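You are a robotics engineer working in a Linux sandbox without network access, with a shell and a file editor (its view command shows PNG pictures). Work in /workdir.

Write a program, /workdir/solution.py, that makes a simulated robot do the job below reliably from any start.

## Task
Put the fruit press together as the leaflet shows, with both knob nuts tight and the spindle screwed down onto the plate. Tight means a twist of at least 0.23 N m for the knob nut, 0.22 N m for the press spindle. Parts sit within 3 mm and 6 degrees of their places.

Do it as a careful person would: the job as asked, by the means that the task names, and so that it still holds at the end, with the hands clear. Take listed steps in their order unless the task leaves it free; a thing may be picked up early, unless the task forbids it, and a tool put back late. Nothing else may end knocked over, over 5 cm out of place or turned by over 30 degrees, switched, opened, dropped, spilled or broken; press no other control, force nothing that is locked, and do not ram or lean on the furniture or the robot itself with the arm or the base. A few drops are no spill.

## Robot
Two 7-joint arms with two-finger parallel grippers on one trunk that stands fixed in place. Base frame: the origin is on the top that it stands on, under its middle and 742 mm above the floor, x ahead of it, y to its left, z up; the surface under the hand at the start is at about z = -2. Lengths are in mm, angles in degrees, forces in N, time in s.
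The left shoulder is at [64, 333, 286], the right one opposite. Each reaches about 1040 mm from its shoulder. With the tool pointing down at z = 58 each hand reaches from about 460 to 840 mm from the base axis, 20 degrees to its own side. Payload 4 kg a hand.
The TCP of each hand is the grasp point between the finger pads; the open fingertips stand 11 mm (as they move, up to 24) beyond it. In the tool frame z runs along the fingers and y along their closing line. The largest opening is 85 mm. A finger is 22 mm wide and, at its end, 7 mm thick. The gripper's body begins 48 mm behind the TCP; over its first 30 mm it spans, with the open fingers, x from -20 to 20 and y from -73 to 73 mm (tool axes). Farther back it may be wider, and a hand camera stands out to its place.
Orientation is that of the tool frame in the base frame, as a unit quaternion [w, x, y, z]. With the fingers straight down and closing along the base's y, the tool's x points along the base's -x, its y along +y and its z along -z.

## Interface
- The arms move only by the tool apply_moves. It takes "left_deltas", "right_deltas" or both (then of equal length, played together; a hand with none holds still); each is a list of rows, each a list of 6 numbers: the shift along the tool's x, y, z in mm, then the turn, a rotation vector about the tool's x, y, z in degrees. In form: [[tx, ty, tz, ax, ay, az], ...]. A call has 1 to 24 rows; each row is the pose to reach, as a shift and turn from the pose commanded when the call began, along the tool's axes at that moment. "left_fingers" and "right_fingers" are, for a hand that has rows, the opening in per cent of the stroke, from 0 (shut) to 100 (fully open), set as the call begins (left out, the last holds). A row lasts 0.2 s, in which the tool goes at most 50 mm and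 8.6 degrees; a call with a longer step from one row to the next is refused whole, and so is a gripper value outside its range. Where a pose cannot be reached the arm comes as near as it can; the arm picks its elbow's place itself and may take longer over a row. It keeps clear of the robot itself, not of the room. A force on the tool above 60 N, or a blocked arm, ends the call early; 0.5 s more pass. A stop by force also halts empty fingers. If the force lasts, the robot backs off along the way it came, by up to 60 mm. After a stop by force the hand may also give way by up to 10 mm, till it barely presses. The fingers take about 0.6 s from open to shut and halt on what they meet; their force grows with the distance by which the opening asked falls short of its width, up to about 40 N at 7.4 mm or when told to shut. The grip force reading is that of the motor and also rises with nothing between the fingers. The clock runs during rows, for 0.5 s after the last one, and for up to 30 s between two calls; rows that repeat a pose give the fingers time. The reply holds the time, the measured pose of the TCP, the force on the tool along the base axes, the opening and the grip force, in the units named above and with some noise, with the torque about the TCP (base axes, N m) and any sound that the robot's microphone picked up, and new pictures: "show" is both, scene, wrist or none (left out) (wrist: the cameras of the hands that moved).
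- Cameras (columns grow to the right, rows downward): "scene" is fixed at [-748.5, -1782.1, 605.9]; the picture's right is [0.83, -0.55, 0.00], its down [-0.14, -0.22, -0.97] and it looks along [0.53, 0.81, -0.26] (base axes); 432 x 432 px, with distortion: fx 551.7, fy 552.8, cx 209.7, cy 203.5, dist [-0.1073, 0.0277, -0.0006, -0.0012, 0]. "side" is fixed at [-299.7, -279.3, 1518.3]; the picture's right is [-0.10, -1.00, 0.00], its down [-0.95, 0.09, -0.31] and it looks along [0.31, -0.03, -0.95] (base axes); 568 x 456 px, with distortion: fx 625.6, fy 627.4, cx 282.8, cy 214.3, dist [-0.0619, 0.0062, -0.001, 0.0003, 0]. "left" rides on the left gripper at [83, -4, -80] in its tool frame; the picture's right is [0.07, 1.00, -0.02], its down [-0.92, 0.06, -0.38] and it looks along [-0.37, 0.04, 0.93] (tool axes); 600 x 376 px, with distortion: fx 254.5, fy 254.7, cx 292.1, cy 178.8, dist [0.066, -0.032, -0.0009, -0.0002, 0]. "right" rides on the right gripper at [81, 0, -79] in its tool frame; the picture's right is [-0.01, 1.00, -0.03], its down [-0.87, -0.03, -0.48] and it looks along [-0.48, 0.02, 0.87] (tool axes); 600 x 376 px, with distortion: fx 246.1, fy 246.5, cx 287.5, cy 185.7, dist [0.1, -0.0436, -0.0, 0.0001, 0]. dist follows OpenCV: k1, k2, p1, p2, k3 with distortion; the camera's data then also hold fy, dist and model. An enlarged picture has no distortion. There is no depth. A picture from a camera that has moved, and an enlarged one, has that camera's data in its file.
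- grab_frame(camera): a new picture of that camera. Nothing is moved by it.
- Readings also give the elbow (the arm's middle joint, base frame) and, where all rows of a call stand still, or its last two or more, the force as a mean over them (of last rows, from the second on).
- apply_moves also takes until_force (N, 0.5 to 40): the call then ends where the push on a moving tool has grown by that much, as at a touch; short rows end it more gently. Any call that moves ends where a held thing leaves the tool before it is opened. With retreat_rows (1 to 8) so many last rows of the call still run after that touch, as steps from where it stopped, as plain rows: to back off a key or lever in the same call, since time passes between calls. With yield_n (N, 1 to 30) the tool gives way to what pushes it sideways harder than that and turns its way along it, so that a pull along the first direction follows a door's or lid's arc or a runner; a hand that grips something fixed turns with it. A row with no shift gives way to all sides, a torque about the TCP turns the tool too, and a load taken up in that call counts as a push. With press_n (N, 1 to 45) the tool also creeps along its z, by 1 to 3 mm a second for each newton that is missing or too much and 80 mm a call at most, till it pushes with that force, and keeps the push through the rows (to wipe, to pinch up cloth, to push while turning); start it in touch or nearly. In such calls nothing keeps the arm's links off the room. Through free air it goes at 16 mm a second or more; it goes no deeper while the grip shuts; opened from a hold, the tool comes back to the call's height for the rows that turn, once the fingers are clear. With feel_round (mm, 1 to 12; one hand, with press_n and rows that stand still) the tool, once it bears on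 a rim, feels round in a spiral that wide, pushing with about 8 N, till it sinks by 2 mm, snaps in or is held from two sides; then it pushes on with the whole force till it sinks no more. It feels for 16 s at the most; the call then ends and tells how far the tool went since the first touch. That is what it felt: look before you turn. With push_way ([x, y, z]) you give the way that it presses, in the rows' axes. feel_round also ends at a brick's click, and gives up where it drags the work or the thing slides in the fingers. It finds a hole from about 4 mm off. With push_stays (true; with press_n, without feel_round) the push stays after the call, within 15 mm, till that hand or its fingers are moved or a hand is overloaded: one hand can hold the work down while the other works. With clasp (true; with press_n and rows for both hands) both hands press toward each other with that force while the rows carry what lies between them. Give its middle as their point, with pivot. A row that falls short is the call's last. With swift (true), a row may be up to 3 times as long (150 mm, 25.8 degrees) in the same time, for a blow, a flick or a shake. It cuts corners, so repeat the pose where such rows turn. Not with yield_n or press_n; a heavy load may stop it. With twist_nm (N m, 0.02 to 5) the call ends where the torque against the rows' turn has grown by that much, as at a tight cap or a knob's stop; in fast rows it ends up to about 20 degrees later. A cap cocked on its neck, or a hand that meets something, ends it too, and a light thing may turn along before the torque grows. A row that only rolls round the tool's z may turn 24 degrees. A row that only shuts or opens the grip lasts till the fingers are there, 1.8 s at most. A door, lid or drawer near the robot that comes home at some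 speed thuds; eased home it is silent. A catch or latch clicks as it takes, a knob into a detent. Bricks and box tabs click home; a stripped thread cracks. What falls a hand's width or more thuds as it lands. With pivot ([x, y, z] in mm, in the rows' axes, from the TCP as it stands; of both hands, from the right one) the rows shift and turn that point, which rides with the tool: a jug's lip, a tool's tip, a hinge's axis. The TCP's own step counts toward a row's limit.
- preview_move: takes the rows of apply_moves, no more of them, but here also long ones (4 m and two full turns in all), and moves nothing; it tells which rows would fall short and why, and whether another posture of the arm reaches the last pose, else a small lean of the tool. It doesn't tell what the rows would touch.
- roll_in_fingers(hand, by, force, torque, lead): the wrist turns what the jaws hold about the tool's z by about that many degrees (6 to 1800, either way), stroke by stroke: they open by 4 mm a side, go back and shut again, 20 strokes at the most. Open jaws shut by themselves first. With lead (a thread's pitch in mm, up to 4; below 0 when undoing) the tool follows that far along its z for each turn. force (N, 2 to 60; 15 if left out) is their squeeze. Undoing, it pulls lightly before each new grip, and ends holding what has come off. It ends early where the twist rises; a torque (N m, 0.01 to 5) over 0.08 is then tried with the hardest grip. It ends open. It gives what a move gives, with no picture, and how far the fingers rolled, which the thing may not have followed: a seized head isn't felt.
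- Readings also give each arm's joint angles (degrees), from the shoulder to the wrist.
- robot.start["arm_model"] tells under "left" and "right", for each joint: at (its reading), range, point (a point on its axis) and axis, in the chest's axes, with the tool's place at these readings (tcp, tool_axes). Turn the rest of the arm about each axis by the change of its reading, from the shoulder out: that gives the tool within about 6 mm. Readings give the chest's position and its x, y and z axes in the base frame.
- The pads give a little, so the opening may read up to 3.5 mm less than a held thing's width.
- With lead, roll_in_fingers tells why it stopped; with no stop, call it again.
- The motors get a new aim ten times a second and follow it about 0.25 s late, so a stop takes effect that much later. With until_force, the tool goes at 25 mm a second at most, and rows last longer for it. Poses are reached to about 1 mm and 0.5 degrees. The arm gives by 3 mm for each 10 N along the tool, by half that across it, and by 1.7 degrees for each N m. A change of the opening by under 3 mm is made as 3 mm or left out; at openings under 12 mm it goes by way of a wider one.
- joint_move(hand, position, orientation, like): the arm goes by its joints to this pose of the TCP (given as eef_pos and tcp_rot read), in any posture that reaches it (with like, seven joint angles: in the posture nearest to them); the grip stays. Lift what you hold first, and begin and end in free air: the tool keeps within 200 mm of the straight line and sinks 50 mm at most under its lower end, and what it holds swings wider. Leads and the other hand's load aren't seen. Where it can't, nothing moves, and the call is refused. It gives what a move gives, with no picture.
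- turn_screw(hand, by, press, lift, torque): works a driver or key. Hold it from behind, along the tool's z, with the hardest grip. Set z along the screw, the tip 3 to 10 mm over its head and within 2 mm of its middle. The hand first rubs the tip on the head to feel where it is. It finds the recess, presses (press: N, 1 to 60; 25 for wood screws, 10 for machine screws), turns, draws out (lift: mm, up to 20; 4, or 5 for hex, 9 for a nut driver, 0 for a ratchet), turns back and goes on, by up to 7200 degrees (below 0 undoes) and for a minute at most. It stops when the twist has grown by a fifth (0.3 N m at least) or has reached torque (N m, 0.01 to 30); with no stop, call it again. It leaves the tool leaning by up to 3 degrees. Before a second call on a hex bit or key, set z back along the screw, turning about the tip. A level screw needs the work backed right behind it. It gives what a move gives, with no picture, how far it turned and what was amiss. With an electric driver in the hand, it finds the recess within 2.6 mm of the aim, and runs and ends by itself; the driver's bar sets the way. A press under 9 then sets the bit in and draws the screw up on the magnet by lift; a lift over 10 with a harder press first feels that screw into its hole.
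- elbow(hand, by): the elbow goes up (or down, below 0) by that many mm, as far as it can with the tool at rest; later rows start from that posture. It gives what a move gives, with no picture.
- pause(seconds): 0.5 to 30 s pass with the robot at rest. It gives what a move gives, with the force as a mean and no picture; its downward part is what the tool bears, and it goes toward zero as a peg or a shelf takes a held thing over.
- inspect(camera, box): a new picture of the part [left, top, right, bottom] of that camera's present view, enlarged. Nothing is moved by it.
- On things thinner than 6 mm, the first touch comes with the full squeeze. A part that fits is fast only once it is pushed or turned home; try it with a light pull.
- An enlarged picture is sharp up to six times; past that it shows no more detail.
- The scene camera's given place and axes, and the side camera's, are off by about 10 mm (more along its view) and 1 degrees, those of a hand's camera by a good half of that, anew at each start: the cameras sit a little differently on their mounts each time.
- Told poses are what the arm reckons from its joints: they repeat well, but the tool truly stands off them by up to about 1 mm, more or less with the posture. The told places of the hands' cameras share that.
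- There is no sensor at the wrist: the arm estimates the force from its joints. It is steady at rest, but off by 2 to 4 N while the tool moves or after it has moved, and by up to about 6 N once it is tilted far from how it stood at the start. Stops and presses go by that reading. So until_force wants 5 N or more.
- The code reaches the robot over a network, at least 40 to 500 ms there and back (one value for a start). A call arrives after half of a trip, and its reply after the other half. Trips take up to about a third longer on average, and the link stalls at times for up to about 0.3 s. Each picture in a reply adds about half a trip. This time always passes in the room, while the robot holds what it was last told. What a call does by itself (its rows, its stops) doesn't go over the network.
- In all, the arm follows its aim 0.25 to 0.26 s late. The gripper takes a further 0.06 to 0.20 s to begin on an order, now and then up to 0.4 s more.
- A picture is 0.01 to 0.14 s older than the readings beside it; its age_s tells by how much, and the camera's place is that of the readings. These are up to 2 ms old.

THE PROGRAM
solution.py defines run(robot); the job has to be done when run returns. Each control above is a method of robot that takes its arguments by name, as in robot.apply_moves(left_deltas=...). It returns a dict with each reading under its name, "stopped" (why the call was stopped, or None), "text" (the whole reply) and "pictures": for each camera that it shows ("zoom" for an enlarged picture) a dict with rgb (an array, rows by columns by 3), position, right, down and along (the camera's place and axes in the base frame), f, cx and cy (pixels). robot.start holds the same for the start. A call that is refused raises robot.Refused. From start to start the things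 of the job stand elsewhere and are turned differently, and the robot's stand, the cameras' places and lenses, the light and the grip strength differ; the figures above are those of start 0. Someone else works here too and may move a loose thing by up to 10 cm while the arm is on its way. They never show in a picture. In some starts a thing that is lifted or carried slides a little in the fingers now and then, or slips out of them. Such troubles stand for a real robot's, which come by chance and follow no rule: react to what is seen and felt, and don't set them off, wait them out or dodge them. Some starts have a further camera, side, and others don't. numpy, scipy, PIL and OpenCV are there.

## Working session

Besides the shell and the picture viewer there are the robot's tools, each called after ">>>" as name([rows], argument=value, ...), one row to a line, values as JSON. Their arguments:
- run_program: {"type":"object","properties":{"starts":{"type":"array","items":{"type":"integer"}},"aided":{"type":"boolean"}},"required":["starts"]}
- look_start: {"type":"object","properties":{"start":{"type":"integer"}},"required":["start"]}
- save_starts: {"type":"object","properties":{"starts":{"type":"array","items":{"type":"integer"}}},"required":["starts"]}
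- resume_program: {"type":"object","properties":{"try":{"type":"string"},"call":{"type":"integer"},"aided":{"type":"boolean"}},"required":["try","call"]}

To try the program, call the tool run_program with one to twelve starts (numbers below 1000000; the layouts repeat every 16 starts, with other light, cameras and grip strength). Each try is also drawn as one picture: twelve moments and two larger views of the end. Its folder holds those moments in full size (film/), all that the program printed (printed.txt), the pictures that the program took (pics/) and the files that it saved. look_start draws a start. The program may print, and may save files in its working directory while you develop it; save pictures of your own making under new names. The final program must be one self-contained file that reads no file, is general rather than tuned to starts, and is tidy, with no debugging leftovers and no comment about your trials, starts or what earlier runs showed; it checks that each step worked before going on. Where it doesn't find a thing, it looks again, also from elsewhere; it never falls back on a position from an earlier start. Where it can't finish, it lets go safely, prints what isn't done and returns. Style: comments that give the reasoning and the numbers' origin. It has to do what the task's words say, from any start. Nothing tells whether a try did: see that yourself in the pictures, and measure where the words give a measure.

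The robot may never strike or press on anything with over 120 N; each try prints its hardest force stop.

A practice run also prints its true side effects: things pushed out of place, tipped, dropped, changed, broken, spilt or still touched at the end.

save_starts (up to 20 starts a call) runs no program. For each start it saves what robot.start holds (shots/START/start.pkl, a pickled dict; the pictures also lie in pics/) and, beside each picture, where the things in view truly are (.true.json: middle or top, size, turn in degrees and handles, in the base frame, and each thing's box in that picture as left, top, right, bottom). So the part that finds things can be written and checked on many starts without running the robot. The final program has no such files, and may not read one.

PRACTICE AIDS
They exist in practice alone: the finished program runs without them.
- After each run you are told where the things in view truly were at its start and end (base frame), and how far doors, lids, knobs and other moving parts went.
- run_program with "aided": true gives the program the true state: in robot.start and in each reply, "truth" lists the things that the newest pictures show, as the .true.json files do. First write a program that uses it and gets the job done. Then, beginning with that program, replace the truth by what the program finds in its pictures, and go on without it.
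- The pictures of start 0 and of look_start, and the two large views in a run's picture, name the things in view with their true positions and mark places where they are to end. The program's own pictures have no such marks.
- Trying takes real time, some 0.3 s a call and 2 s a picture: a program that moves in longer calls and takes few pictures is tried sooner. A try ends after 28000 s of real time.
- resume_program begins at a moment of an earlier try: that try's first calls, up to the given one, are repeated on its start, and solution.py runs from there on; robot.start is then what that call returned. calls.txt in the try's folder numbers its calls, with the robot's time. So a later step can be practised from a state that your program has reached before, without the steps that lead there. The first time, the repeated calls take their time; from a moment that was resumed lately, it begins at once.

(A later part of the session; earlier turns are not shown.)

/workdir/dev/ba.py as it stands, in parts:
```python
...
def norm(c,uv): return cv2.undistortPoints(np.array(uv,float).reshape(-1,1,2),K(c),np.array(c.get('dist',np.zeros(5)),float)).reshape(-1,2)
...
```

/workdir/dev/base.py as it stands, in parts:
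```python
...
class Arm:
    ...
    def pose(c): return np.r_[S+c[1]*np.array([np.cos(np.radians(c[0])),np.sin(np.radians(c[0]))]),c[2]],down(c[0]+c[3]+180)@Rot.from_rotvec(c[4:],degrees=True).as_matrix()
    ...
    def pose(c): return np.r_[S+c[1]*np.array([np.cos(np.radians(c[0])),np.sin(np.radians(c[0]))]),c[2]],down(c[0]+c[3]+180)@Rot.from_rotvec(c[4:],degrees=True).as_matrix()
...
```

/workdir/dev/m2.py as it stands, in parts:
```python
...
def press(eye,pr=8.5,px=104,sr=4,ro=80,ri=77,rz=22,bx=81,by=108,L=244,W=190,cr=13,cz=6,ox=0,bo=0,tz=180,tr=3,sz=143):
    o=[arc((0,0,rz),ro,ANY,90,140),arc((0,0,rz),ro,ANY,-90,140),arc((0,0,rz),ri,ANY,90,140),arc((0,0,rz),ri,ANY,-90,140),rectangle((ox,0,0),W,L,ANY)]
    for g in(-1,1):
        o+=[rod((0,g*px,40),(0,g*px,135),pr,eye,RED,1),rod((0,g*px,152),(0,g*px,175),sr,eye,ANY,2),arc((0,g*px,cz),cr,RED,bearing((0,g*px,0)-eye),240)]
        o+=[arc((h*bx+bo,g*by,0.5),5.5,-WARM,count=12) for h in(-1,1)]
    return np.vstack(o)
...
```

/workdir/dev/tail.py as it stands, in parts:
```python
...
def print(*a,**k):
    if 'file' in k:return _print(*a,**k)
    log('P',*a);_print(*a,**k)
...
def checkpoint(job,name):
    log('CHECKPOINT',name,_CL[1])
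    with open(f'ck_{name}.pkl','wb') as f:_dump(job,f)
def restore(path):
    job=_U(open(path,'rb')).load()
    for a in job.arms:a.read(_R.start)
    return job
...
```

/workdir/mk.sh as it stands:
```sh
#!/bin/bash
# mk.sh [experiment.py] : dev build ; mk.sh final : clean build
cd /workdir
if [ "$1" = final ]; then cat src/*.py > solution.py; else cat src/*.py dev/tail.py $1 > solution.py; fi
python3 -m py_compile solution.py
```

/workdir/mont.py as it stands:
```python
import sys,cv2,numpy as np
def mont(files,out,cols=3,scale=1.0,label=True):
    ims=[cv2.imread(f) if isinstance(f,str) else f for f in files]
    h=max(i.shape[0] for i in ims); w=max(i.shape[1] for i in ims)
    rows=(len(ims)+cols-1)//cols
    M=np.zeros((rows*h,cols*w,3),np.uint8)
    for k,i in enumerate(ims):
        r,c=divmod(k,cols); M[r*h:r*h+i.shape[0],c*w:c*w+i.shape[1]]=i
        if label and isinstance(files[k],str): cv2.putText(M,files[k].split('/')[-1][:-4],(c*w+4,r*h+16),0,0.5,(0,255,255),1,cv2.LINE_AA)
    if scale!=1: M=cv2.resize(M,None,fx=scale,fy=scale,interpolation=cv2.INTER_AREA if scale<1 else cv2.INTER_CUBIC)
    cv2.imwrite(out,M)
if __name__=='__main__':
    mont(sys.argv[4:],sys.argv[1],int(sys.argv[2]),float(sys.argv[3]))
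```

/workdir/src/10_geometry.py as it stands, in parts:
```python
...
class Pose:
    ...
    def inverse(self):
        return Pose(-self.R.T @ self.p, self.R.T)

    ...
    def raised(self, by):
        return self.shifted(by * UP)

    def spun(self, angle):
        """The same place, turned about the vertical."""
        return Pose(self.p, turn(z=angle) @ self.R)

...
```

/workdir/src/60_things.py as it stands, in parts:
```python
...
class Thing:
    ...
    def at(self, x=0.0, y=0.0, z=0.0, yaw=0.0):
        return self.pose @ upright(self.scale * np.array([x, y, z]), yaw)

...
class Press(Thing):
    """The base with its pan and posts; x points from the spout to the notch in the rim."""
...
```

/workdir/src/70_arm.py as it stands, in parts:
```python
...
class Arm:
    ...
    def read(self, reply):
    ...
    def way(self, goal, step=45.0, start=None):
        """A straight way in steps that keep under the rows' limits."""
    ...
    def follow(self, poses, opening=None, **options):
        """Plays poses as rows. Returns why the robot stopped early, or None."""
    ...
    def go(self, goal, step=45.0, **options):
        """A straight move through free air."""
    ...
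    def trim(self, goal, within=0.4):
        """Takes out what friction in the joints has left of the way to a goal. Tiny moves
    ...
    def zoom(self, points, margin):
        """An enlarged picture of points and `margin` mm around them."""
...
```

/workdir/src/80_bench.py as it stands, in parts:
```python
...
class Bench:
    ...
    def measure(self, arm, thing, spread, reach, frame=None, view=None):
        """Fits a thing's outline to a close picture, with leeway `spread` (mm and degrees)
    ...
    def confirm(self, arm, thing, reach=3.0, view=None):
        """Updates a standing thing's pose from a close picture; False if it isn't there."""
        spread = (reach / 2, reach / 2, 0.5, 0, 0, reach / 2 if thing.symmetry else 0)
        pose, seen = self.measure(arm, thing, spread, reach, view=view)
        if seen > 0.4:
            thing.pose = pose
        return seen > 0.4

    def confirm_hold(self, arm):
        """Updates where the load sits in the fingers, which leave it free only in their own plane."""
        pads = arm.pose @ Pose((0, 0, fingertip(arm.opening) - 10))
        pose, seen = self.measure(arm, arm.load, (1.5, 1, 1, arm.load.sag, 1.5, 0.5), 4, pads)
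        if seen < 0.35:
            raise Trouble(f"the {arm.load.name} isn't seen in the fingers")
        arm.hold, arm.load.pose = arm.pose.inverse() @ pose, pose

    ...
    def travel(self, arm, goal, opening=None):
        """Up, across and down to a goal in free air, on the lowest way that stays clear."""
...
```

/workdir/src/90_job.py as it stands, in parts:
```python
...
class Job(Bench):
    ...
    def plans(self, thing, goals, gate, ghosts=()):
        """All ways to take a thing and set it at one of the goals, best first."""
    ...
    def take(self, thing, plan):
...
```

```bash
cd /workdir && cut -c1-230 runs/017_start8/log.txt | grep -v "joint r" | sed -n '18,75p'; python3 mont.py v/a.png 3 0.7 runs/017_start8/f0{09,11,13,15,17}.jpg runs/017_start8/f02[0-9].jpg runs/017_start8/f03*.jpg
```

```text
[18 528s] P iron hoop rests [-0.2 -0.6 21.2] [-2.1 -1.1  3.1]
[19 530s]     apply r (4, [0.0, 0.0, 0.0, -0.0, -0.0, 0.0]) {'right_fingers': 22.1} -> [301.2, -164.9, 154.2] F [1.0, 0.8, -1.0] Tz 0.12 op 18.8 0.1 q3 -7.9 q7 57.7  
[20 532s]     apply r (6, [-0.3, 2.8, -52.7, -0.3, 0.2, 0.1])  -> [300.9, -164.6, 204.3] F [-1.4, 0.9, -0.1] Tz 0.06 op 18.8 0.0 q3 -8.4 q7 59.7  
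[21 533s]     apply r (2, [0.3, 0.5, -20.1, -0.2, -0.0, -0.0]) {'right_fingers': 100.0} -> [300.5, -164.8, 224.4] F [-1.7, 1.1, 0.0] Tz 0.03 op 85.3 0.1 q3 -8.5 q7 60.3  
[22 533s]   fit 7 iron hoop  0.55 67 x [-2.63 -0.95  0.13  0.    0.    0.  ] at [ 357.31 -161.25   97.44] yaw 87.4 lean 0.0
[22 533s] CHECKPOINT hoop0 22
[23 533s]   fit 8 iron hoop  0.74 73 x [-1.59 -1.49 -0.75  1.44 -0.55  0.  ] at [ 355.09 -160.26  100.56] yaw 7.4 lean 1.5
[23 533s]   fit 9 iron hoop  0.67 67 x [ 0.01 -0.01  0.01  0.06 -0.24  0.  ] at [ 355.1  -160.27  100.56] yaw 7.4 lean 1.7
[23 533s] P hoop 0.6716417910447762 1.6 4.9
[23 533s] poke 1.5997143557973947 [ 379.89 -100.32  141.88] -21.900746689294294
[24 535s]     apply r (2, [0.0, 0.3, -6.8, 0.0, 0.0, 0.0])  -> [300.0, -164.4, 231.6] F [-1.7, 2.3, -1.7] Tz 0.04 op 85.3 0.1 q3 -8.5 q7 60.4  
[26 543s]     apply r (3, [0.0, 0.0, 54.2, 0.0, 0.0, 0.0]) {'right_fingers': 0.0} -> [380.1, -99.8, 176.7] F [-2.2, 0.2, 1.2] Tz 0.09 op 0.0 50.4 q3 0.5 q7 -56.7  
[27 545s]     apply r (6, [-0.0, 0.4, -0.1, 0.0, 0.0, 0.0])  -> [379.5, -100.9, 176.9] F [0.1, 1.0, 0.3] Tz 0.26 op 0.0 50.3 q3 0.6 q7 -56.7  
[28 547s]     apply r (6, [0.1, -0.5, 0.0, 0.0, 0.0, 0.0])  -> [380.1, -100.3, 177.0] F [-0.4, 0.6, -0.9] Tz 0.13 op 0.0 50.1 q3 0.5 q7 -56.7  
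[29 550s]     apply r (13, [0.0, 0.0, 38.0, 0.0, 0.0, 0.0]) {'until_force': 10} -> [380.1, -100.2, 139.4] F [-0.1, 0.8, 1.2] Tz 0.09 op 0.0 50.2 q3 0.5 q7 -56.6  
[29 550s] P poke [ 0.2  0.1 -2.5]
[30 552s]     apply r (6, [0.0, -0.1, -50.4, 0.2, -0.0, -0.2])  -> [379.6, -100.2, 189.9] F [0.0, 0.7, -3.5] Tz 0.03 op 0.0 50.1 q3 0.5 q7 -56.7  
[32 555s]     apply r (2, [0.0, 0.0, 0.0, 0.0, 0.0, 0.0]) {'right_fingers': 100.0} -> [356.6, -158.8, 207.5] F [0.3, 2.0, -1.7] Tz 0.16 op 84.8 0.0 q3 1.6 q7 -50.8  
[33 555s]   fit 10 iron hoop  0.60 68 x [-0.04 -1.02  0.11 -5.71 -0.46  0.  ] at [ 356.57 -159.59  101.42] yaw 7.5 lean 5.7
[33 555s]   fit 11 iron hoop  0.58 71 x [ 0.14 -0.01  0.11 -0.53  0.17  0.  ] at [ 356.7  -159.57  101.53] yaw 7.4 lean 6.2
[33 555s] P hoop 0.5774647887323944 -1.8 10.2
[33 555s] poke 3.5368590129948205 [ 365.15 -224.28  141.88] 97.52081658910701
[34 557s]     apply r (2, [0.0, 0.0, -23.8, 0.0, 0.0, 0.0])  -> [356.2, -158.8, 231.2] F [2.7, 1.1, -2.3] Tz -0.05 op 84.8 0.0 q3 1.6 q7 -50.9  
[36 565s]     apply r (3, [0.0, 0.0, 54.2, 0.0, 0.0, 0.0]) {'right_fingers': 0.0} -> [364.6, -223.7, 176.5] F [-0.2, 0.6, 0.9] Tz 0.18 op 0.0 50.5 q3 -0.8 q7 78.3  
[37 567s]     apply r (6, [-0.5, 0.3, -0.3, 0.0, 0.0, 0.0])  -> [365.5, -224.6, 177.3] F [2.2, 3.0, 1.0] Tz 0.09 op 0.0 51.0 q3 -0.8 q7 78.5  
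[38 569s]     apply r (6, [0.3, -0.2, 0.3, 0.0, 0.0, 0.0])  -> [365.7, -224.5, 176.6] F [-0.1, 0.8, 0.0] Tz 0.22 op 0.0 50.6 q3 -0.9 q7 78.4  
[39 571s]     apply r (6, [0.2, -0.4, -0.2, 0.0, 0.0, 0.0])  -> [364.9, -224.5, 176.9] F [-0.8, 0.8, 1.4] Tz 0.23 op 0.0 51.0 q3 -1.0 q7 78.3  
[40 574s]     apply r (13, [0.0, 0.0, 38.0, 0.0, 0.0, 0.0]) {'until_force': 10} -> [365.4, -224.4, 143.8] F [0.6, 0.9, 1.5] Tz 0.04 op 0.0 52.7 q3 -1.3 q7 78.1 stopped in row 13 (right hand): the force on the tool changed by as mu
[40 574s] P poke [ 0.3 -0.1  1.9]
[41 576s]     apply r (6, [0.0, -0.1, -50.0, 0.0, 0.0, 0.0])  -> [364.8, -224.5, 193.9] F [-2.0, 2.0, 0.7] Tz -0.01 op 0.0 50.3 q3 -1.7 q7 78.2  
[43 580s]     apply r (2, [0.0, 0.0, 0.0, 0.0, 0.0, 0.0]) {'right_fingers': 100.0} -> [356.4, -158.6, 207.6] F [-1.3, 0.7, -0.4] Tz -0.01 op 84.8 0.2 q3 -1.7 q7 67.2  
[44 580s]   fit 12 iron hoop  0.73 66 x [-1.55 -1.68 -1.27  1.24 -0.26  0.  ] at [ 355.15 -160.44  100.04] yaw 7.4 lean 1.3
[44 580s]   fit 13 iron hoop  0.77 60 x [0.03 0.01 0.01 0.06 0.02 0.  ] at [ 355.18 -160.42  100.05] yaw 7.4 lean 1.3
[44 580s] P hoop 0.7666666666666667 1.5 4.0
[44 580s] poke 3.2533968730553386 [368.74 -97.   141.88] -11.264716393490872
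[45 581s]     apply r (2, [0.0, 0.0, -23.8, 0.0, 0.0, 0.0])  -> [356.5, -158.6, 231.1] F [0.0, 1.3, -1.0] Tz 0.03 op 84.8 0.2 q3 -1.8 q7 67.3  
[47 590s]     apply r (3, [0.0, 0.0, 54.2, 0.0, 0.0, 0.0]) {'right_fingers': 0.0} -> [368.8, -97.0, 176.5] F [1.3, 2.2, 0.2] Tz 0.02 op 0.0 50.4 q3 1.3 q7 -47.3  
[48 593s]     apply r (13, [0.0, 0.0, 38.0, 0.0, 0.0, 0.0]) {'until_force': 10} -> [369.4, -96.9, 139.2] F [-1.7, 3.3, 2.5] Tz 0.26 op 0.0 50.2 q3 1.2 q7 -47.1  
[48 593s] P poke [ 0.7  0.1 -2.7]
[49 595s]     apply r (6, [0.6, -0.2, -50.3, -0.0, -0.2, 0.1])  -> [369.0, -97.0, 189.4] F [0.1, 1.4, -2.0] Tz -0.06 op 0.0 50.5 q3 1.2 q7 -47.4  
[51 598s]     apply r (2, [0.0, 0.0, 0.0, 0.0, 0.0, 0.0]) {'right_fingers': 100.0} -> [356.6, -158.9, 207.0] F [-0.9, 3.7, 0.6] Tz 0.13 op 85.3 0.0 q3 2.6 q7 -40.1  
[52 598s]   fit 14 iron hoop  0.63 70 x [-1.99 -2.   -1.11  0.76 -0.48  0.  ] at [ 354.76 -160.82  100.2 ] yaw 7.4 lean 0.9
[52 598s]   fit 15 iron hoop  0.68 62 x [ 1.21  1.6  -0.61 -3.09  3.12  0.  ] at [ 355.76 -159.06   99.62] yaw 7.4 lean 3.5
[52 598s] P hoop 0.6774193548387096 -1.1 5.7
[52 598s] poke 1.609607142187788 [ 313.85 -204.67  141.88] -42.751386908833155
[54 602s]     apply r (2, [0.0, 0.0, 9.2, 0.0, 0.0, 0.0]) {'right_fingers': 0.0} -> [313.7, -205.0, 176.7] F [-0.3, 1.8, 0.4] Tz 0.13 op 0.0 49.2 q3 2.3 q7 -68.0  
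[55 606s]     apply r (13, [0.0, 0.0, 38.0, 0.0, 0.0, 0.0]) {'until_force': 10} -> [313.6, -204.6, 143.3] F [-0.3, 0.4, 2.1] Tz 0.12 op 0.0 48.9 q3 2.2 q7 -67.6 stopped in row 13 (right hand): the force on the tool changed by as m
[55 606s] P poke [-0.3  0.1  1.4]
[56 608s]     apply r (6, [-0.2, 0.1, -50.0, 0.0, 0.0, 0.0])  -> [313.4, -204.3, 192.8] F [-2.5, 1.6, -2.2] Tz -0.12 op 0.0 48.8 q3 2.2 q7 -68.2  
[58 611s]     apply r (2, [0.0, 0.0, 0.0, 0.0, 0.0, 0.0]) {'right_fingers': 100.0} -> [356.4, -158.3, 207.4] F [-2.2, 0.3, -1.0] Tz -0.02 op 85.3 0.0 q3 1.0 q7 -72.1  
[59 611s]   fit 16 iron hoop  0.71 69 x [-2.77  0.73 -4.07 -0.33  1.22  0.  ] at [ 353.63 -158.21   97.24] yaw 7.4 lean 1.3
[59 611s]   fit 17 iron hoop  0.76 46 x [-0.75  0.11 -1.18  2.44 -2.47  0.  ] at [ 352.84 -158.2    96.07] yaw 7.4 lean 2.4
[59 611s] P hoop 0.7608695652173914 -3.6 1.1
[59 611s] CHECKPOINT hoop 59
[59 611s] TAKE pressing plate [336.  248.   -7.9] right cost 9.3 grip [ 0.    0.   97.76] yaw 80 tilt 0
[61 618s]     apply r (2, [0.0, 0.0, 26.2, 0.0, 0.0, 0.0]) {'right_fingers': 100.0} -> [335.9, 247.9, 159.6] F [-0.3, 1.3, -1.1] Tz 0.07 op 85.3 0.0 q3 -1.3 q7 14.9  
[62 618s]   fit 18 pressing plate  0.89 132 x [-1.07 -0.66 -0.34  0.    0.    0.  ] at [334.93 247.34  -8.24] yaw 0.0 lean 0.0
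[63 620s]     apply r (2, [-0.8, -0.9, 25.3, 0.0, 0.0, 0.0])  -> [335.4, 247.1, 134.1] F [-0.5, 1.7, -1.4] Tz 0.19 op 85.3 0.1 q3 -1.5 q7 15.2  
```

View /workdir/v/a.png

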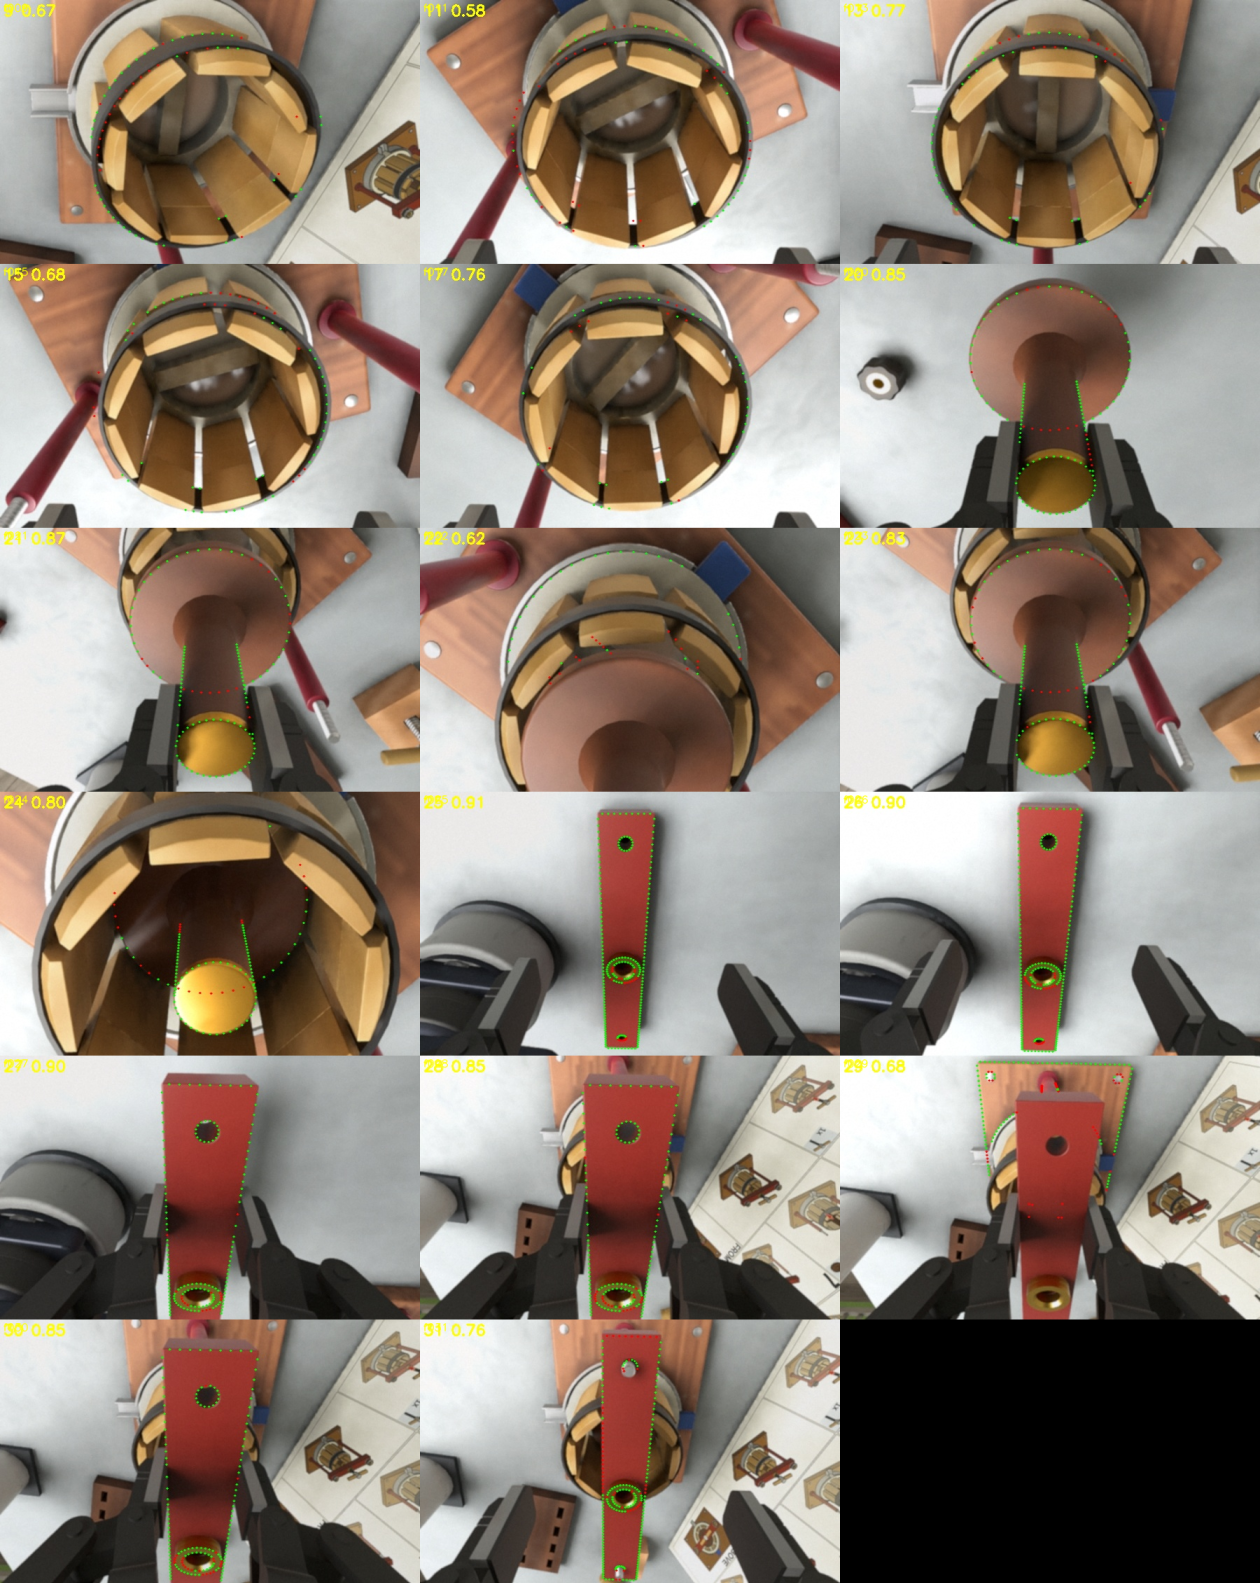

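```bash
cd /workdir && cut -c1-230 runs/017_start8/log.txt | grep -v "joint r" | sed -n '76,200p' | cut -c1-200; grep -h "fit .* \(stave ring\|press base\)  " runs/015_start8/log.txt runs/017_start8/log.txt | cut -c1-200
```

```text
[64 620s]   fit 19 pressing plate  0.93 132 x [ 0.13 -0.12 -0.3   0.    0.    0.  ] at [335.06 247.22  -8.53] yaw 0.0 lean 0.0
[65 622s]     apply r (5, [-0.1, 0.2, 13.3, 0.0, 0.0, 0.0]) {'right_fingers': 44.7} -> [335.1, 247.5, 121.1] F [-1.2, 0.6, 1.9] Tz 0.31 op 37.7 0.1 q3 -1.5 q7 15.2  
[66 624s]     apply r (6, [0.0, 0.0, 32.0, 0.0, 0.0, 0.0])  -> [335.3, 247.0, 89.2] F [-0.1, 2.1, 1.1] Tz 0.14 op 37.7 0.1 q3 -1.6 q7 15.1  
[67 625s]     apply r (4, [0.0, 0.0, 0.0, 0.0, 0.0, 0.0]) {'right_fingers': 0.0} -> [335.2, 246.9, 89.3] F [-0.6, 1.6, -0.1] Tz 0.13 op 23.9 62.3 q3 -1.6 q7 15.1  
[68 628s]     apply r (7, [0.0, 0.0, -55.0, 0.0, 0.0, 0.0])  -> [335.4, 246.6, 144.5] F [-0.1, 2.5, -1.9] Tz 0.05 op 23.9 62.8 q3 -1.9 q7 15.1  
[69 628s]   fit 20 pressing plate HELD 0.85 124 x [-0.56  0.13  0.1  -0.07 -0.03  0.  ] at [335.39 246.29  46.57] yaw -0.0 lean 0.1
[70 630s]     apply r (5, [0.0, 0.0, -160.8, 0.0, 0.0, 0.0])  -> [335.1, 247.5, 305.7] F [0.3, 1.9, -2.9] Tz 0.14 op 23.9 62.9 q3 -2.0 q7 15.4  
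[72 635s]     apply r (3, [-0.0, 0.2, 52.5, 0.0, 0.0, 0.0])  -> [356.9, -158.5, 252.0] F [-0.5, 3.0, 0.2] Tz 0.15 op 23.9 63.2 q3 0.4 q7 18.2  
[73 635s]   fit 21 pressing plate HELD 0.87 121 x [-0.29 -0.13 -0.09 -0.08  0.17  0.01] at [ 356.39 -158.74  154.16] yaw -32.5 lean 0.0
[74 637s]     apply r (5, [0.3, 0.2, 21.1, 0.1, -0.2, -0.0])  -> [356.7, -158.7, 231.2] F [-1.5, 1.0, -1.4] Tz 0.27 op 23.9 62.9 q3 0.3 q7 18.2  
[75 637s]   fit 22 stave ring  0.62 45 x [0.79 0.43 0.06 0.   0.   0.27] at [ 357.2  -158.05   16.29] yaw 7.7 lean 0.0
[76 637s]   fit 23 pressing plate HELD 0.83 120 x [-0.03  0.07  0.08 -0.01 -0.08  0.01] at [ 356.42 -159.2   133.28] yaw -32.6 lean 0.2
[77 640s]     apply r (6, [1.1, 0.1, -0.3, 0.0, 0.1, -0.3])  -> [357.6, -157.6, 231.5] F [0.7, 1.2, -3.0] Tz 0.22 op 23.9 63.6 q3 0.2 q7 18.2  
[78 645s]     apply r (24, [0.1, 0.4, 71.4, -0.0, -0.0, 0.0]) {'until_force': 12} -> [357.9, -157.8, 160.1] F [-1.7, 0.7, -0.9] Tz 0.28 op 23.9 63.0 q3 -0.2 q7 18.1  
[79 648s]     apply r (9, [0.0, 0.1, 26.8, -0.0, -0.0, 0.0]) {'until_force': 12} -> [357.6, -157.1, 134.6] F [-0.5, 3.0, 1.9] Tz 0.23 op 23.9 63.2 q3 -0.3 q7 17.8  
[79 648s] P pressing plate rests [-0.   0.6 -0.8] [-0.5  3.   1.9]
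[80 650s]     apply r (4, [0.0, 0.0, 0.0, -0.0, -0.0, 0.0]) {'right_fingers': 44.7} -> [357.7, -157.2, 133.9] F [1.6, 1.4, 0.5] Tz 0.2 op 37.9 0.1 q3 -0.3 q7 17.8  
[81 652s]     apply r (6, [0.1, -0.6, -50.4, -0.2, 0.1, 0.3])  -> [357.3, -157.3, 184.0] F [0.0, 1.3, -0.9] Tz 0.0 op 37.9 0.2 q3 -0.5 q7 17.7  
[82 653s]     apply r (2, [-0.3, -0.3, -20.1, 0.0, 0.0, 0.0]) {'right_fingers': 100.0} -> [357.2, -157.2, 204.3] F [-0.7, 1.4, -0.6] Tz 0.07 op 85.3 0.1 q3 -0.7 q7 17.7  
[83 653s]   fit 24 pressing plate  0.80 114 x [0.07 1.57 0.11 0.   0.   0.  ] at [ 358.1  -156.76   37.6 ] yaw -32.3 lean 0.0
[83 653s] CHECKPOINT plate 83
[83 653s] TAKE cross beam [108.   28.   -7.9] right cost 8.5 grip [ 0.   50.67 28.89] yaw 90 tilt 0
[84 654s]     apply r (2, [0.0, -0.0, -27.1, 0.0, 0.0, 0.0])  -> [357.0, -157.1, 231.2] F [-0.3, 1.4, -1.8] Tz -0.01 op 85.3 0.1 q3 -0.8 q7 17.7  
[86 659s]     apply r (5, [0.0, 0.0, 140.1, 0.0, 0.0, 0.0]) {'right_fingers': 100.0} -> [100.2, 77.7, 90.8] F [-1.1, 1.9, 0.0] Tz 0.16 op 85.3 0.0 q3 0.4 q7 15.0  
[87 659s]   fit 25 cross beam  0.91 232 x [-0.52  0.33  0.08  0.    0.    0.97] at [107.44  28.24  -7.82] yaw 10.0 lean 0.0
[88 661s]     apply r (2, [0.3, -1.4, 24.9, 0.0, 0.0, -1.0])  -> [98.7, 77.8, 65.7] F [0.9, 2.7, 0.2] Tz 0.16 op 85.3 0.0 q3 1.4 q7 16.7  
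[89 661s]   fit 26 cross beam  0.90 232 x [ 0.06  0.02 -0.01  0.    0.   -0.01] at [107.49  28.27  -7.82] yaw 10.0 lean 0.0
[90 663s]     apply r (5, [0.0, 0.1, 13.0, 0.0, 0.0, 0.0]) {'right_fingers': 55.5} -> [98.5, 77.8, 52.6] F [-0.9, 2.7, 0.6] Tz 0.1 op 47.2 0.0 q3 1.2 q7 16.7  
[91 664s]     apply r (5, [0.0, 0.0, 32.0, 0.0, 0.0, 0.0])  -> [98.7, 77.9, 20.8] F [-1.7, 1.4, 0.2] Tz 0.33 op 47.2 0.0 q3 0.9 q7 16.6  
[92 666s]     apply r (4, [0.0, 0.0, 0.0, 0.0, 0.0, 0.0]) {'right_fingers': 0.0} -> [98.6, 78.1, 21.0] F [-1.8, 2.4, 1.3] Tz 0.27 op 33.2 62.4 q3 0.8 q7 16.7  
[93 668s]     apply r (7, [0.0, 0.0, -55.0, 0.0, 0.0, 0.0])  -> [98.6, 78.8, 76.6] F [0.3, 0.2, -4.0] Tz 0.02 op 33.2 62.1 q3 0.6 q7 16.2  
[94 668s]   fit 27 cross beam HELD 0.90 161 x [ 0.24 -0.29  0.56  0.03  0.11  0.09] at [107.07  29.18  47.12] yaw 9.9 lean 0.1
[95 670s]     apply r (5, [0.0, 0.0, -160.5, 0.0, 0.0, 0.0])  -> [98.7, 77.6, 236.6] F [-1.8, 1.7, -5.1] Tz 0.01 op 33.2 62.5 q3 1.6 q7 16.2  
[97 674s]     apply r (2, [0.0, 0.0, 4.8, 0.0, 0.0, 0.0])  -> [348.3, -108.6, 232.1] F [0.2, 3.1, -3.4] Tz 0.22 op 33.2 62.5 q3 -1.7 q7 60.0  
[98 674s]   fit 28 cross beam HELD 0.85 162 x [ 0.2   0.06 -0.44  0.02 -0.07  0.03] at [ 355.08 -158.38  203.26] yaw 7.9 lean 0.1
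[99 676s]     apply r (5, [-0.2, -0.0, 21.4, -0.0, 0.1, -0.0])  -> [348.7, -109.1, 210.0] F [-0.7, 0.7, -3.8] Tz 0.13 op 33.2 62.6 q3 -1.9 q7 60.0  
[100 676s]   fit 29 press base  0.68 150 x [ 0.31  0.72  0.73  0.    0.   -0.03] at [ 355.88 -158.2    -7.02] yaw 7.9 lean 0.0
[101 676s]   fit 30 cross beam HELD 0.85 162 x [-0.14  0.09 -0.26  0.02 -0.01 -0.02] at [ 355.6  -159.    181.42] yaw 7.9 lean 0.2
[102 679s]     apply r (6, [0.5, 0.3, -0.6, -0.0, 0.0, 0.0])  -> [348.9, -108.4, 211.0] F [-0.4, 0.4, -3.0] Tz 0.22 op 33.2 62.2 q3 -2.0 q7 59.9  
[103 682s]     apply r (13, [-0.0, 0.0, 38.2, 0.0, 0.0, 0.0]) {'until_force': 12} -> [349.4, -108.3, 176.4] F [-0.2, -1.0, 4.9] Tz -0.03 op 33.2 62.6 q3 -2.3 q7 59.8  
[103 682s] P cross beam rests [0.5 0.1 1.7] [-0.2 -1.   4.9]
[104 685s]     apply r (4, [0.0, 0.0, 0.0, 0.0, 0.0, 0.0]) {'right_fingers': 55.5} -> [349.3, -108.3, 176.4] F [1.1, 1.4, -1.2] Tz 0.08 op 47.6 0.1 q3 -2.4 q7 59.8  
[105 686s]     apply r (6, [0.4, 0.3, -53.6, 0.2, -0.0, -0.0])  -> [349.2, -107.7, 226.7] F [-0.9, 1.2, -1.6] Tz 0.02 op 47.6 0.0 q3 -2.8 q7 59.9  
[106 688s]     apply r (2, [0.6, -0.1, -20.3, -0.2, 0.2, -0.0]) {'right_fingers': 100.0} -> [349.0, -107.7, 247.0] F [-1.7, 2.8, -2.5] Tz 0.03 op 85.3 0.0 q3 -3.0 q7 59.9  
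[107 688s]   fit 31 cross beam  0.76 223 x [ 0.44 -1.09  0.42  0.    0.   -0.11] at [ 356.47 -159.22  146.35] yaw 7.8 lean 0.0
[107 688s] CHECKPOINT beam 107
[107 688s] real 154 cpu 4
[30 124s]   fit 1 stave ring  1.00 264 x [-0.8   0.54  0.23  0.    0.   -0.01] at [311.18  58.5   -7.67] yaw 3.0 lean 0.0
[32 125s]   fit 2 stave ring  1.00 264 x [-0.05 -0.17 -0.07  0.    0.    0.02] at [311.14  58.32  -7.73] yaw 3.0 lean 0.0
[43 141s]   fit 5 press base  0.74 70 x [-0.15  1.08  0.15  0.    0.   -1.11] at [ 355.68 -158.96   -7.75] yaw 7.9 lean 0.0
[51 153s]   fit 7 stave ring  1.00 264 x [ 0.23  0.09  0.24  0.    0.   -0.03] at [ 355.89 -158.84   16.45] yaw 7.9 lean 0.0
[68 188s]   fit 12 stave ring  0.98 250 x [ 0.34  0.16 -0.02  0.    0.   -0.01] at [ 356.21 -158.63   16.43] yaw 7.8 lean 0.0
[92 231s]   fit 19 stave ring  0.98 222 x [ 0.24 -0.12 -0.04  0.    0.   -0.24] at [ 356.46 -158.72   16.4 ] yaw 7.6 lean 0.0
[116 269s]   fit 26 stave ring  0.86 175 x [ 0.08  0.03  0.08  0.    0.   -0.26] at [ 356.54 -158.68   16.48] yaw 7.3 lean 0.0
[140 314s]   fit 33 stave ring  0.84 126 x [ 0.53 -0.26 -0.09  0.    0.   -0.21] at [ 357.1  -158.88   16.39] yaw 7.1 lean 0.0
[166 355s]   fit 40 stave ring  0.87 172 x [-0.52 -0.18 -0.05  0.    0.   -0.08] at [ 356.6  -159.12   16.34] yaw 7.1 lean 0.0
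[192 404s]   fit 47 stave ring  0.92 147 x [-0.35 -0.66 -0.05  0.    0.   -0.17] at [ 356.34 -159.82   16.3 ] yaw 6.9 lean 0.0
[216 440s]   fit 54 stave ring  0.83 127 x [ 0.09  0.37 -0.29  0.    0.    0.45] at [ 356.38 -159.44   16.01] yaw 7.3 lean 0.0
[243 492s]   fit 61 stave ring  0.66 38 x [ 0.14  0.48  0.12  0.    0.   -0.14] at [ 356.46 -158.94   16.13] yaw 7.2 lean 0.0
[265 525s]   fit 68 stave ring  0.97 32 x [ 0.09  0.61  0.07  0.    0.   -0.  ] at [ 356.48 -158.33   16.2 ] yaw 7.2 lean 0.0
[16 525s]   fit 5 stave ring  0.78 88 x [0.06 0.36 0.1  0.   0.   0.25] at [ 356.47 -158.57   16.23] yaw 7.4 lean 0.0
[75 637s]   fit 22 stave ring  0.62 45 x [0.79 0.43 0.06 0.   0.   0.27] at [ 357.2  -158.05   16.29] yaw 7.7 lean 0.0
[100 676s]   fit 29 press base  0.68 150 x [ 0.31  0.72  0.73  0.    0.   -0.03] at [ 355.88 -158.2    -7.02] yaw 7.9 lean 0.0
```

```bash
cd /workdir && head -3 runs/017_start8/calls.txt; tail -2 runs/017_start8/calls.txt; cat > dev/x.py <<'E'
def main(robot):
    job=restore('/workdir/runs/017_start8/ck_beam.pkl');arm=job.arms[0]
    nut=min(job.nuts,key=lambda n:np.linalg.norm(n.pose.p-arm.foot))
    goal=job.press.at(0,Press.POSTS[1],Press.STUD)
    plan=[p for p in job.plans(nut,[goal.spun(a) for a in range(0,360,20)],10) if abs(p.grip.pose.R[2,0])<.01][0]
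    job.take(nut,plan);checkpoint(job,'nut')
    seat=job.press.pose.inverse()@plan.goal
    above=lambda h:(job.press.pose@seat).raised(h)@arm.hold.inverse()
    job.travel(arm,above(25));job.confirm_hold(arm);job.confirm(arm,job.press);job.confirm(arm,job.beam)
    arm.zoom(goal.p[None],25)
    arm.go(above(4),6);job.confirm(arm,job.press);arm.trim(above(4))
    arm.zoom(goal.p[None],25);checkpoint(job,'above')
    arm.follow(arm.way(arm.aim.raised(-12),1),until_force=8)
    print('touch',nut.pose.p-goal.p,arm.hold.p)
    arm.zoom(goal.p[None],25)
    for i in range(6):
        r=robot.roll_in_fingers(hand=arm.name,by=360,force=15,torque=0.35,lead=2.0);arm.read(r);arm.aim=arm.pose
        print(r['stopped'],[l for l in r['text'].split('\n') if l and not l.startswith(('left','right_','chest'))],arm.pose.p,arm.opening)
        arm.load=None;job.measure(arm,nut,(1,1,4,0,0,0),6)
        if r['stopped']:break
    print(r.keys())
E
./mk.sh dev/x.py
```

```text
1 1.2 s apply_moves
2 3.7 s joint_move
3 7.3 s joint_move
355 687.5 s apply_moves
356 687.7 s inspect
```

>>> resume_program(try="017_start8", call=356, aided=true)

```text
start 8: the program ran to its end; ended at 752 s after 31 calls; force stops 0; side effects: the hand isn't clear of fp beam; picture: runs/018_start8/film.png
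truly, at the start (base frame, mm): stave ring middle [322.0, 58.0, 3.0], turned -86.0 degrees; stave middle [230.0, -349.0, 51.0], turned 84.0 degrees; stave middle [225.0, -395.0, 51.0], turned 84.0 degrees; stave middle [221.0, -441.0, 51.0], turned 80.0 degrees; stave middle [216.0, -487.0, 51.0], turned 84.0 degrees; stave middle [288.0, -355.0, 51.0], turned -96.0 degrees; stave middle [283.0, -401.0, 51.0], turned -96.0 degrees; stave middle [278.0, -447.0, 51.0], turned -96.0 degrees; stave middle [274.0, -493.0, 51.0], turned -96.0 degrees; iron hoop middle [414.0, -638.0, 3.0], turned -47.0 degrees; pressing plate middle [336.0, 247.0, 40.0], turned -30.0 degrees; cross beam middle [108.0, 28.0, 7.0], turned -80.0 degrees; knob nut middle [214.0, 224.0, 1.0], turned -53.0 degrees; knob nut middle [301.0, 355.0, 1.0], turned -95.0 degrees; press spindle middle [409.0, -445.0, 42.0], turned 148.0 degrees; leaflet middle [613.0, -226.0, 126.0], turned -97.0 degrees
truly, at the end (base frame, mm): stave ring middle [367.0, -158.0, 27.0], turned -83.0 degrees; stave middle [306.0, -165.0, 76.0], turned 97.0 degrees; stave middle [362.0, -210.0, 76.0], turned -173.0 degrees; stave middle [351.0, -109.0, 76.0], turned 6.0 degrees; stave middle [325.0, -199.0, 76.0], turned 142.0 degrees; stave middle [407.0, -154.0, 76.0], turned -82.0 degrees; stave middle [396.0, -191.0, 76.0], turned -128.0 degrees; stave middle [387.0, -120.0, 76.0], turned -38.0 degrees; stave middle [316.0, -128.0, 76.0], turned 51.0 degrees; iron hoop middle [355.0, -161.0, 110.0], turned 47.0 degrees; pressing plate middle [358.0, -157.0, 85.0], turned -62.0 degrees; cross beam middle [356.0, -159.0, 162.0], turned -82.0 degrees; knob nut middle [513.0, -139.0, 7.0], turned 109.0 degrees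; knob nut middle [301.0, 355.0, 1.0], turned -95.0 degrees; press spindle middle [409.0, -445.0, 42.0], turned 148.0 degrees; leaflet middle [613.0, -226.0, 126.0], turned -97.0 degrees
touch [1.12 0.9  0.89] [-0.39 -0.13 27.14]
None ['clock: 749.1', 'heard: thud', 'fingers rolled: 360.0', 'strokes: 3'] [343.9 -62.5 205.1] 46.1
the jaws are shut, and hold nothing ['clock: 751.9', 'fingers rolled: 0.0', 'strokes: 0', 'stopped: the jaws are shut, and hold nothing'] [343.9 -62.5 205.1] 0.0
dict_keys(['stopped', 'text', 'clock', 'left_eef_pos', 'left_tcp_rot', 'left_ft_force', 'left_mean force', 'left_torque', 'left_opening', 'left_grip_force', 'left_joint angles', 'left_elbow', 'right_eef_pos', 'right_tcp_rot', 'right_ft_force', 'right_mean force', 'right_torque', 'right_opening', 'right_grip_force', 'right_joint angles', 'right_elbow', 'chest position', 'chest axes', 'fingers rolled', 'strokes', 'truth', 'pictures'])
```

```bash
cd /workdir && cut -c1-250 runs/018_start8/log.txt; ls runs/018_start8/pics; python3 mont.py v/a.png 3 0.7 runs/018_start8/f00[2-7].jpg $(ls runs/018_start8/pics/*.png | tail -6)
```

```text
[0 0s] TAKE knob nut [214.  224.   -7.9] right cost 3.7 grip [ 0.    0.   27.29] yaw 80 tilt 0
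[1 692s]     joint r   -> [214.2, 224.1, 185.7] F [0.3, 1.5, -1.2] Tz 0.23 op 85.3 0.0 q3 -0.9 q7 5.2  
[2 694s]     apply r (4, [0.0, 0.0, 96.7, 0.0, 0.0, 0.0]) {'right_fingers': 100.0} -> [213.9, 223.9, 89.3] F [-1.6, 0.8, -3.5] Tz 0.2 op 85.3 0.0 q3 -1.4 q7 4.8  
[3 694s]   fit 1 knob nut  1.00 54 x [-1.05  1.22  0.01  0.    0.    0.  ] at [212.95 225.22  -7.89] yaw 0.0 lean 0.0
[4 695s]     apply r (2, [1.0, -1.2, 25.0, 0.0, 0.0, 0.0])  -> [213.0, 225.3, 64.6] F [-0.1, -0.1, -0.3] Tz 0.06 op 85.3 0.1 q3 -1.4 q7 4.6  
[5 695s]   fit 2 knob nut  1.00 54 x [-0.01 -0.13  0.02  0.    0.    0.  ] at [212.94 225.09  -7.86] yaw 0.0 lean 0.0
[6 697s]     apply r (5, [-0.1, 0.0, 13.0, 0.0, 0.0, 0.0]) {'right_fingers': 52.2} -> [212.9, 224.9, 51.2] F [-0.9, 1.6, 0.8] Tz 0.24 op 44.8 0.0 q3 -1.5 q7 4.6  
[7 699s]     apply r (6, [0.0, 0.0, 32.0, 0.0, 0.0, 0.0])  -> [212.6, 225.3, 19.4] F [-1.5, 2.1, 0.2] Tz 0.15 op 44.8 0.0 q3 -1.5 q7 4.4  
[8 701s]     apply r (4, [0.0, 0.0, 0.0, 0.0, 0.0, 0.0]) {'right_fingers': 0.0} -> [212.6, 225.3, 19.5] F [-1.6, 2.2, 0.5] Tz 0.14 op 31.2 62.8 q3 -1.5 q7 4.4  
[9 703s]     apply r (7, [0.0, 0.0, -55.0, 0.0, 0.0, 0.0])  -> [213.0, 225.0, 74.6] F [-1.2, 1.0, -3.2] Tz 0.06 op 31.2 63.1 q3 -1.9 q7 4.4  
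[10 703s]   fit 3 knob nut HELD 1.00 54 x [-0.16 -0.09 -0.01  0.    0.05  0.  ] at [213.22 224.66  47.25] yaw -0.0 lean 0.1
[10 703s] CHECKPOINT nut 10
[11 704s]     apply r (4, [0.0, 0.0, -115.0, 0.0, 0.0, 0.0])  -> [212.7, 225.0, 189.7] F [-2.3, 1.6, -0.6] Tz 0.15 op 31.2 62.8 q3 -2.7 q7 4.3  
[12 707s]     joint r   -> [343.1, -63.8, 230.9] F [-1.3, 0.5, -1.5] Tz 0.05 op 31.2 62.6 q3 -1.0 q7 4.9  
[13 708s]     apply r (2, [0.0, 0.0, 0.0, 0.0, 0.0, 0.0])  -> [343.2, -63.3, 230.5] F [-1.2, 0.4, -1.7] Tz 0.05 op 31.2 63.0 q3 -1.0 q7 4.8  
[14 708s]   fit 4 knob nut HELD 1.00 54 x [-0.1  -0.41 -0.21  0.   -0.25  0.  ] at [342.79 -63.52 203.36] yaw -32.0 lean 0.2
[15 708s]   fit 5 press base  0.53 203 x [0.63 0.31 0.37 0.   0.   0.02] at [ 356.46 -157.8    -6.64] yaw 7.9 lean 0.0
[16 708s]   fit 6 cross beam  0.84 129 x [-0.18  0.88  0.68  0.    0.    0.27] at [ 356.18 -158.37  147.03] yaw 8.0 lean 0.0
[18 711s]     apply r (5, [0.8, 0.5, 20.8, -0.0, 0.3, -0.0])  -> [343.4, -63.6, 209.2] F [-0.4, 2.0, -0.1] Tz 0.22 op 31.2 62.4 q3 -1.1 q7 4.8  
[19 711s]   fit 7 press base  0.51 195 x [-0.11  0.1   0.36  0.    0.    0.01] at [ 356.34 -157.72   -6.29] yaw 7.9 lean 0.0
[20 713s]     apply r (6, [0.3, -0.1, -0.6, 0.0, 0.0, -0.0])  -> [343.8, -62.8, 210.3] F [0.5, 1.5, -1.6] Tz 0.19 op 31.2 62.9 q3 -1.2 q7 4.8  
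[21 715s]     apply r (6, [-0.3, 0.1, 0.2, 0.0, 0.0, 0.0])  -> [343.0, -63.2, 210.0] F [-0.9, 0.3, -0.7] Tz 0.05 op 31.2 63.0 q3 -1.3 q7 4.7  
[22 717s]     apply r (6, [0.3, 0.3, -0.0, 0.0, 0.0, 0.0])  -> [344.2, -63.1, 209.8] F [1.0, 0.7, 0.2] Tz 0.08 op 31.2 62.2 q3 -1.3 q7 4.8  
[23 719s]     apply r (6, [-0.3, -0.3, -0.2, 0.0, 0.0, 0.0])  -> [343.6, -63.7, 210.3] F [-1.1, 1.5, 1.9] Tz 0.2 op 31.2 62.9 q3 -1.4 q7 4.7  
[24 721s]     apply r (6, [0.3, -0.3, 0.2, 0.0, 0.0, 0.0])  -> [344.1, -62.9, 209.6] F [-1.7, 1.5, 1.0] Tz 0.27 op 31.2 62.0 q3 -1.5 q7 4.7  
[25 721s] CHECKPOINT above 25
[26 724s]     apply r (13, [-0.0, -0.0, 12.0, 0.0, 0.0, 0.0]) {'until_force': 8} -> [344.3, -62.8, 206.2] F [-0.6, 0.7, 0.4] Tz 0.24 op 31.2 62.8 q3 -1.6 q7 4.6 stopped in row 11 (right hand): the force on the tool changed by as much as was asked; th
[26 724s] P touch [1.12 0.9  0.89] [-0.39 -0.13 27.14]
[28 749s]     roll_ r  {'by': 360, 'force': 15, 'torque': 0.3, 'lead': 2.0} -> [343.9, -62.5, 205.1] F [-0.3, 1.6, 0.4] Tz 0.07 op 46.1 0.1 q3 56.6 q7 -150.6  ['heard: thud', 'fingers rolled: 360.0', 'strokes: 3']
[28 749s] P None ['clock: 749.1', 'heard: thud', 'fingers rolled: 360.0', 'strokes: 3'] [343.9 -62.5 205.1] 46.1
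[29 749s]   fit 8 knob nut  0.22 54 x [-0.02  0.34 -6.6   0.    0.    0.  ] at [344.11 -62.45 171.37] yaw 147.9 lean 0.3
[30 752s]     roll_ r  {'by': 360, 'force': 15, 'torque': 0.3, 'lead': 2.0} -> [343.9, -62.5, 205.1] F [-0.3, 1.6, 0.7] Tz 0.06 op 0.0 49.9 q3 56.6 q7 -150.6 the jaws are shut, and hold nothing ['fingers rolled: 0.0', 'strokes: 0', 'stopped: the jaws
[30 752s] P the jaws are shut, and hold nothing ['clock: 751.9', 'fingers rolled: 0.0', 'strokes: 0', 'stopped: the jaws are shut, and hold nothing'] [343.9 -62.5 205.1] 0.0
[31 752s]   fit 9 knob nut  0.00 0 x None at [344.26 -62.18 177.96] yaw 147.9 lean 0.3
[31 752s] P dict_keys(['stopped', 'text', 'clock', 'left_eef_pos', 'left_tcp_rot', 'left_ft_force', 'left_mean force', 'left_torque', 'left_opening', 'left_grip_force', 'left_joint angles', 'left_elbow', 'right_eef_pos', 'right_tcp_rot', 'right_ft_fo
[31 752s] real 50 cpu 1
402_zoom.json
402_zoom.png
405_zoom.json
405_zoom.png
407_zoom.json
407_zoom.png
412_zoom.json
412_zoom.png
416_zoom.json
416_zoom.png
417_zoom.json
417_zoom.png
418_zoom.json
418_zoom.png
419_zoom.json
419_zoom.png
421_zoom.json
421_zoom.png
427_zoom.json
427_zoom.png
430_zoom.json
430_zoom.png
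432_zoom.json
432_zoom.png
434_zoom.json
434_zoom.png
```

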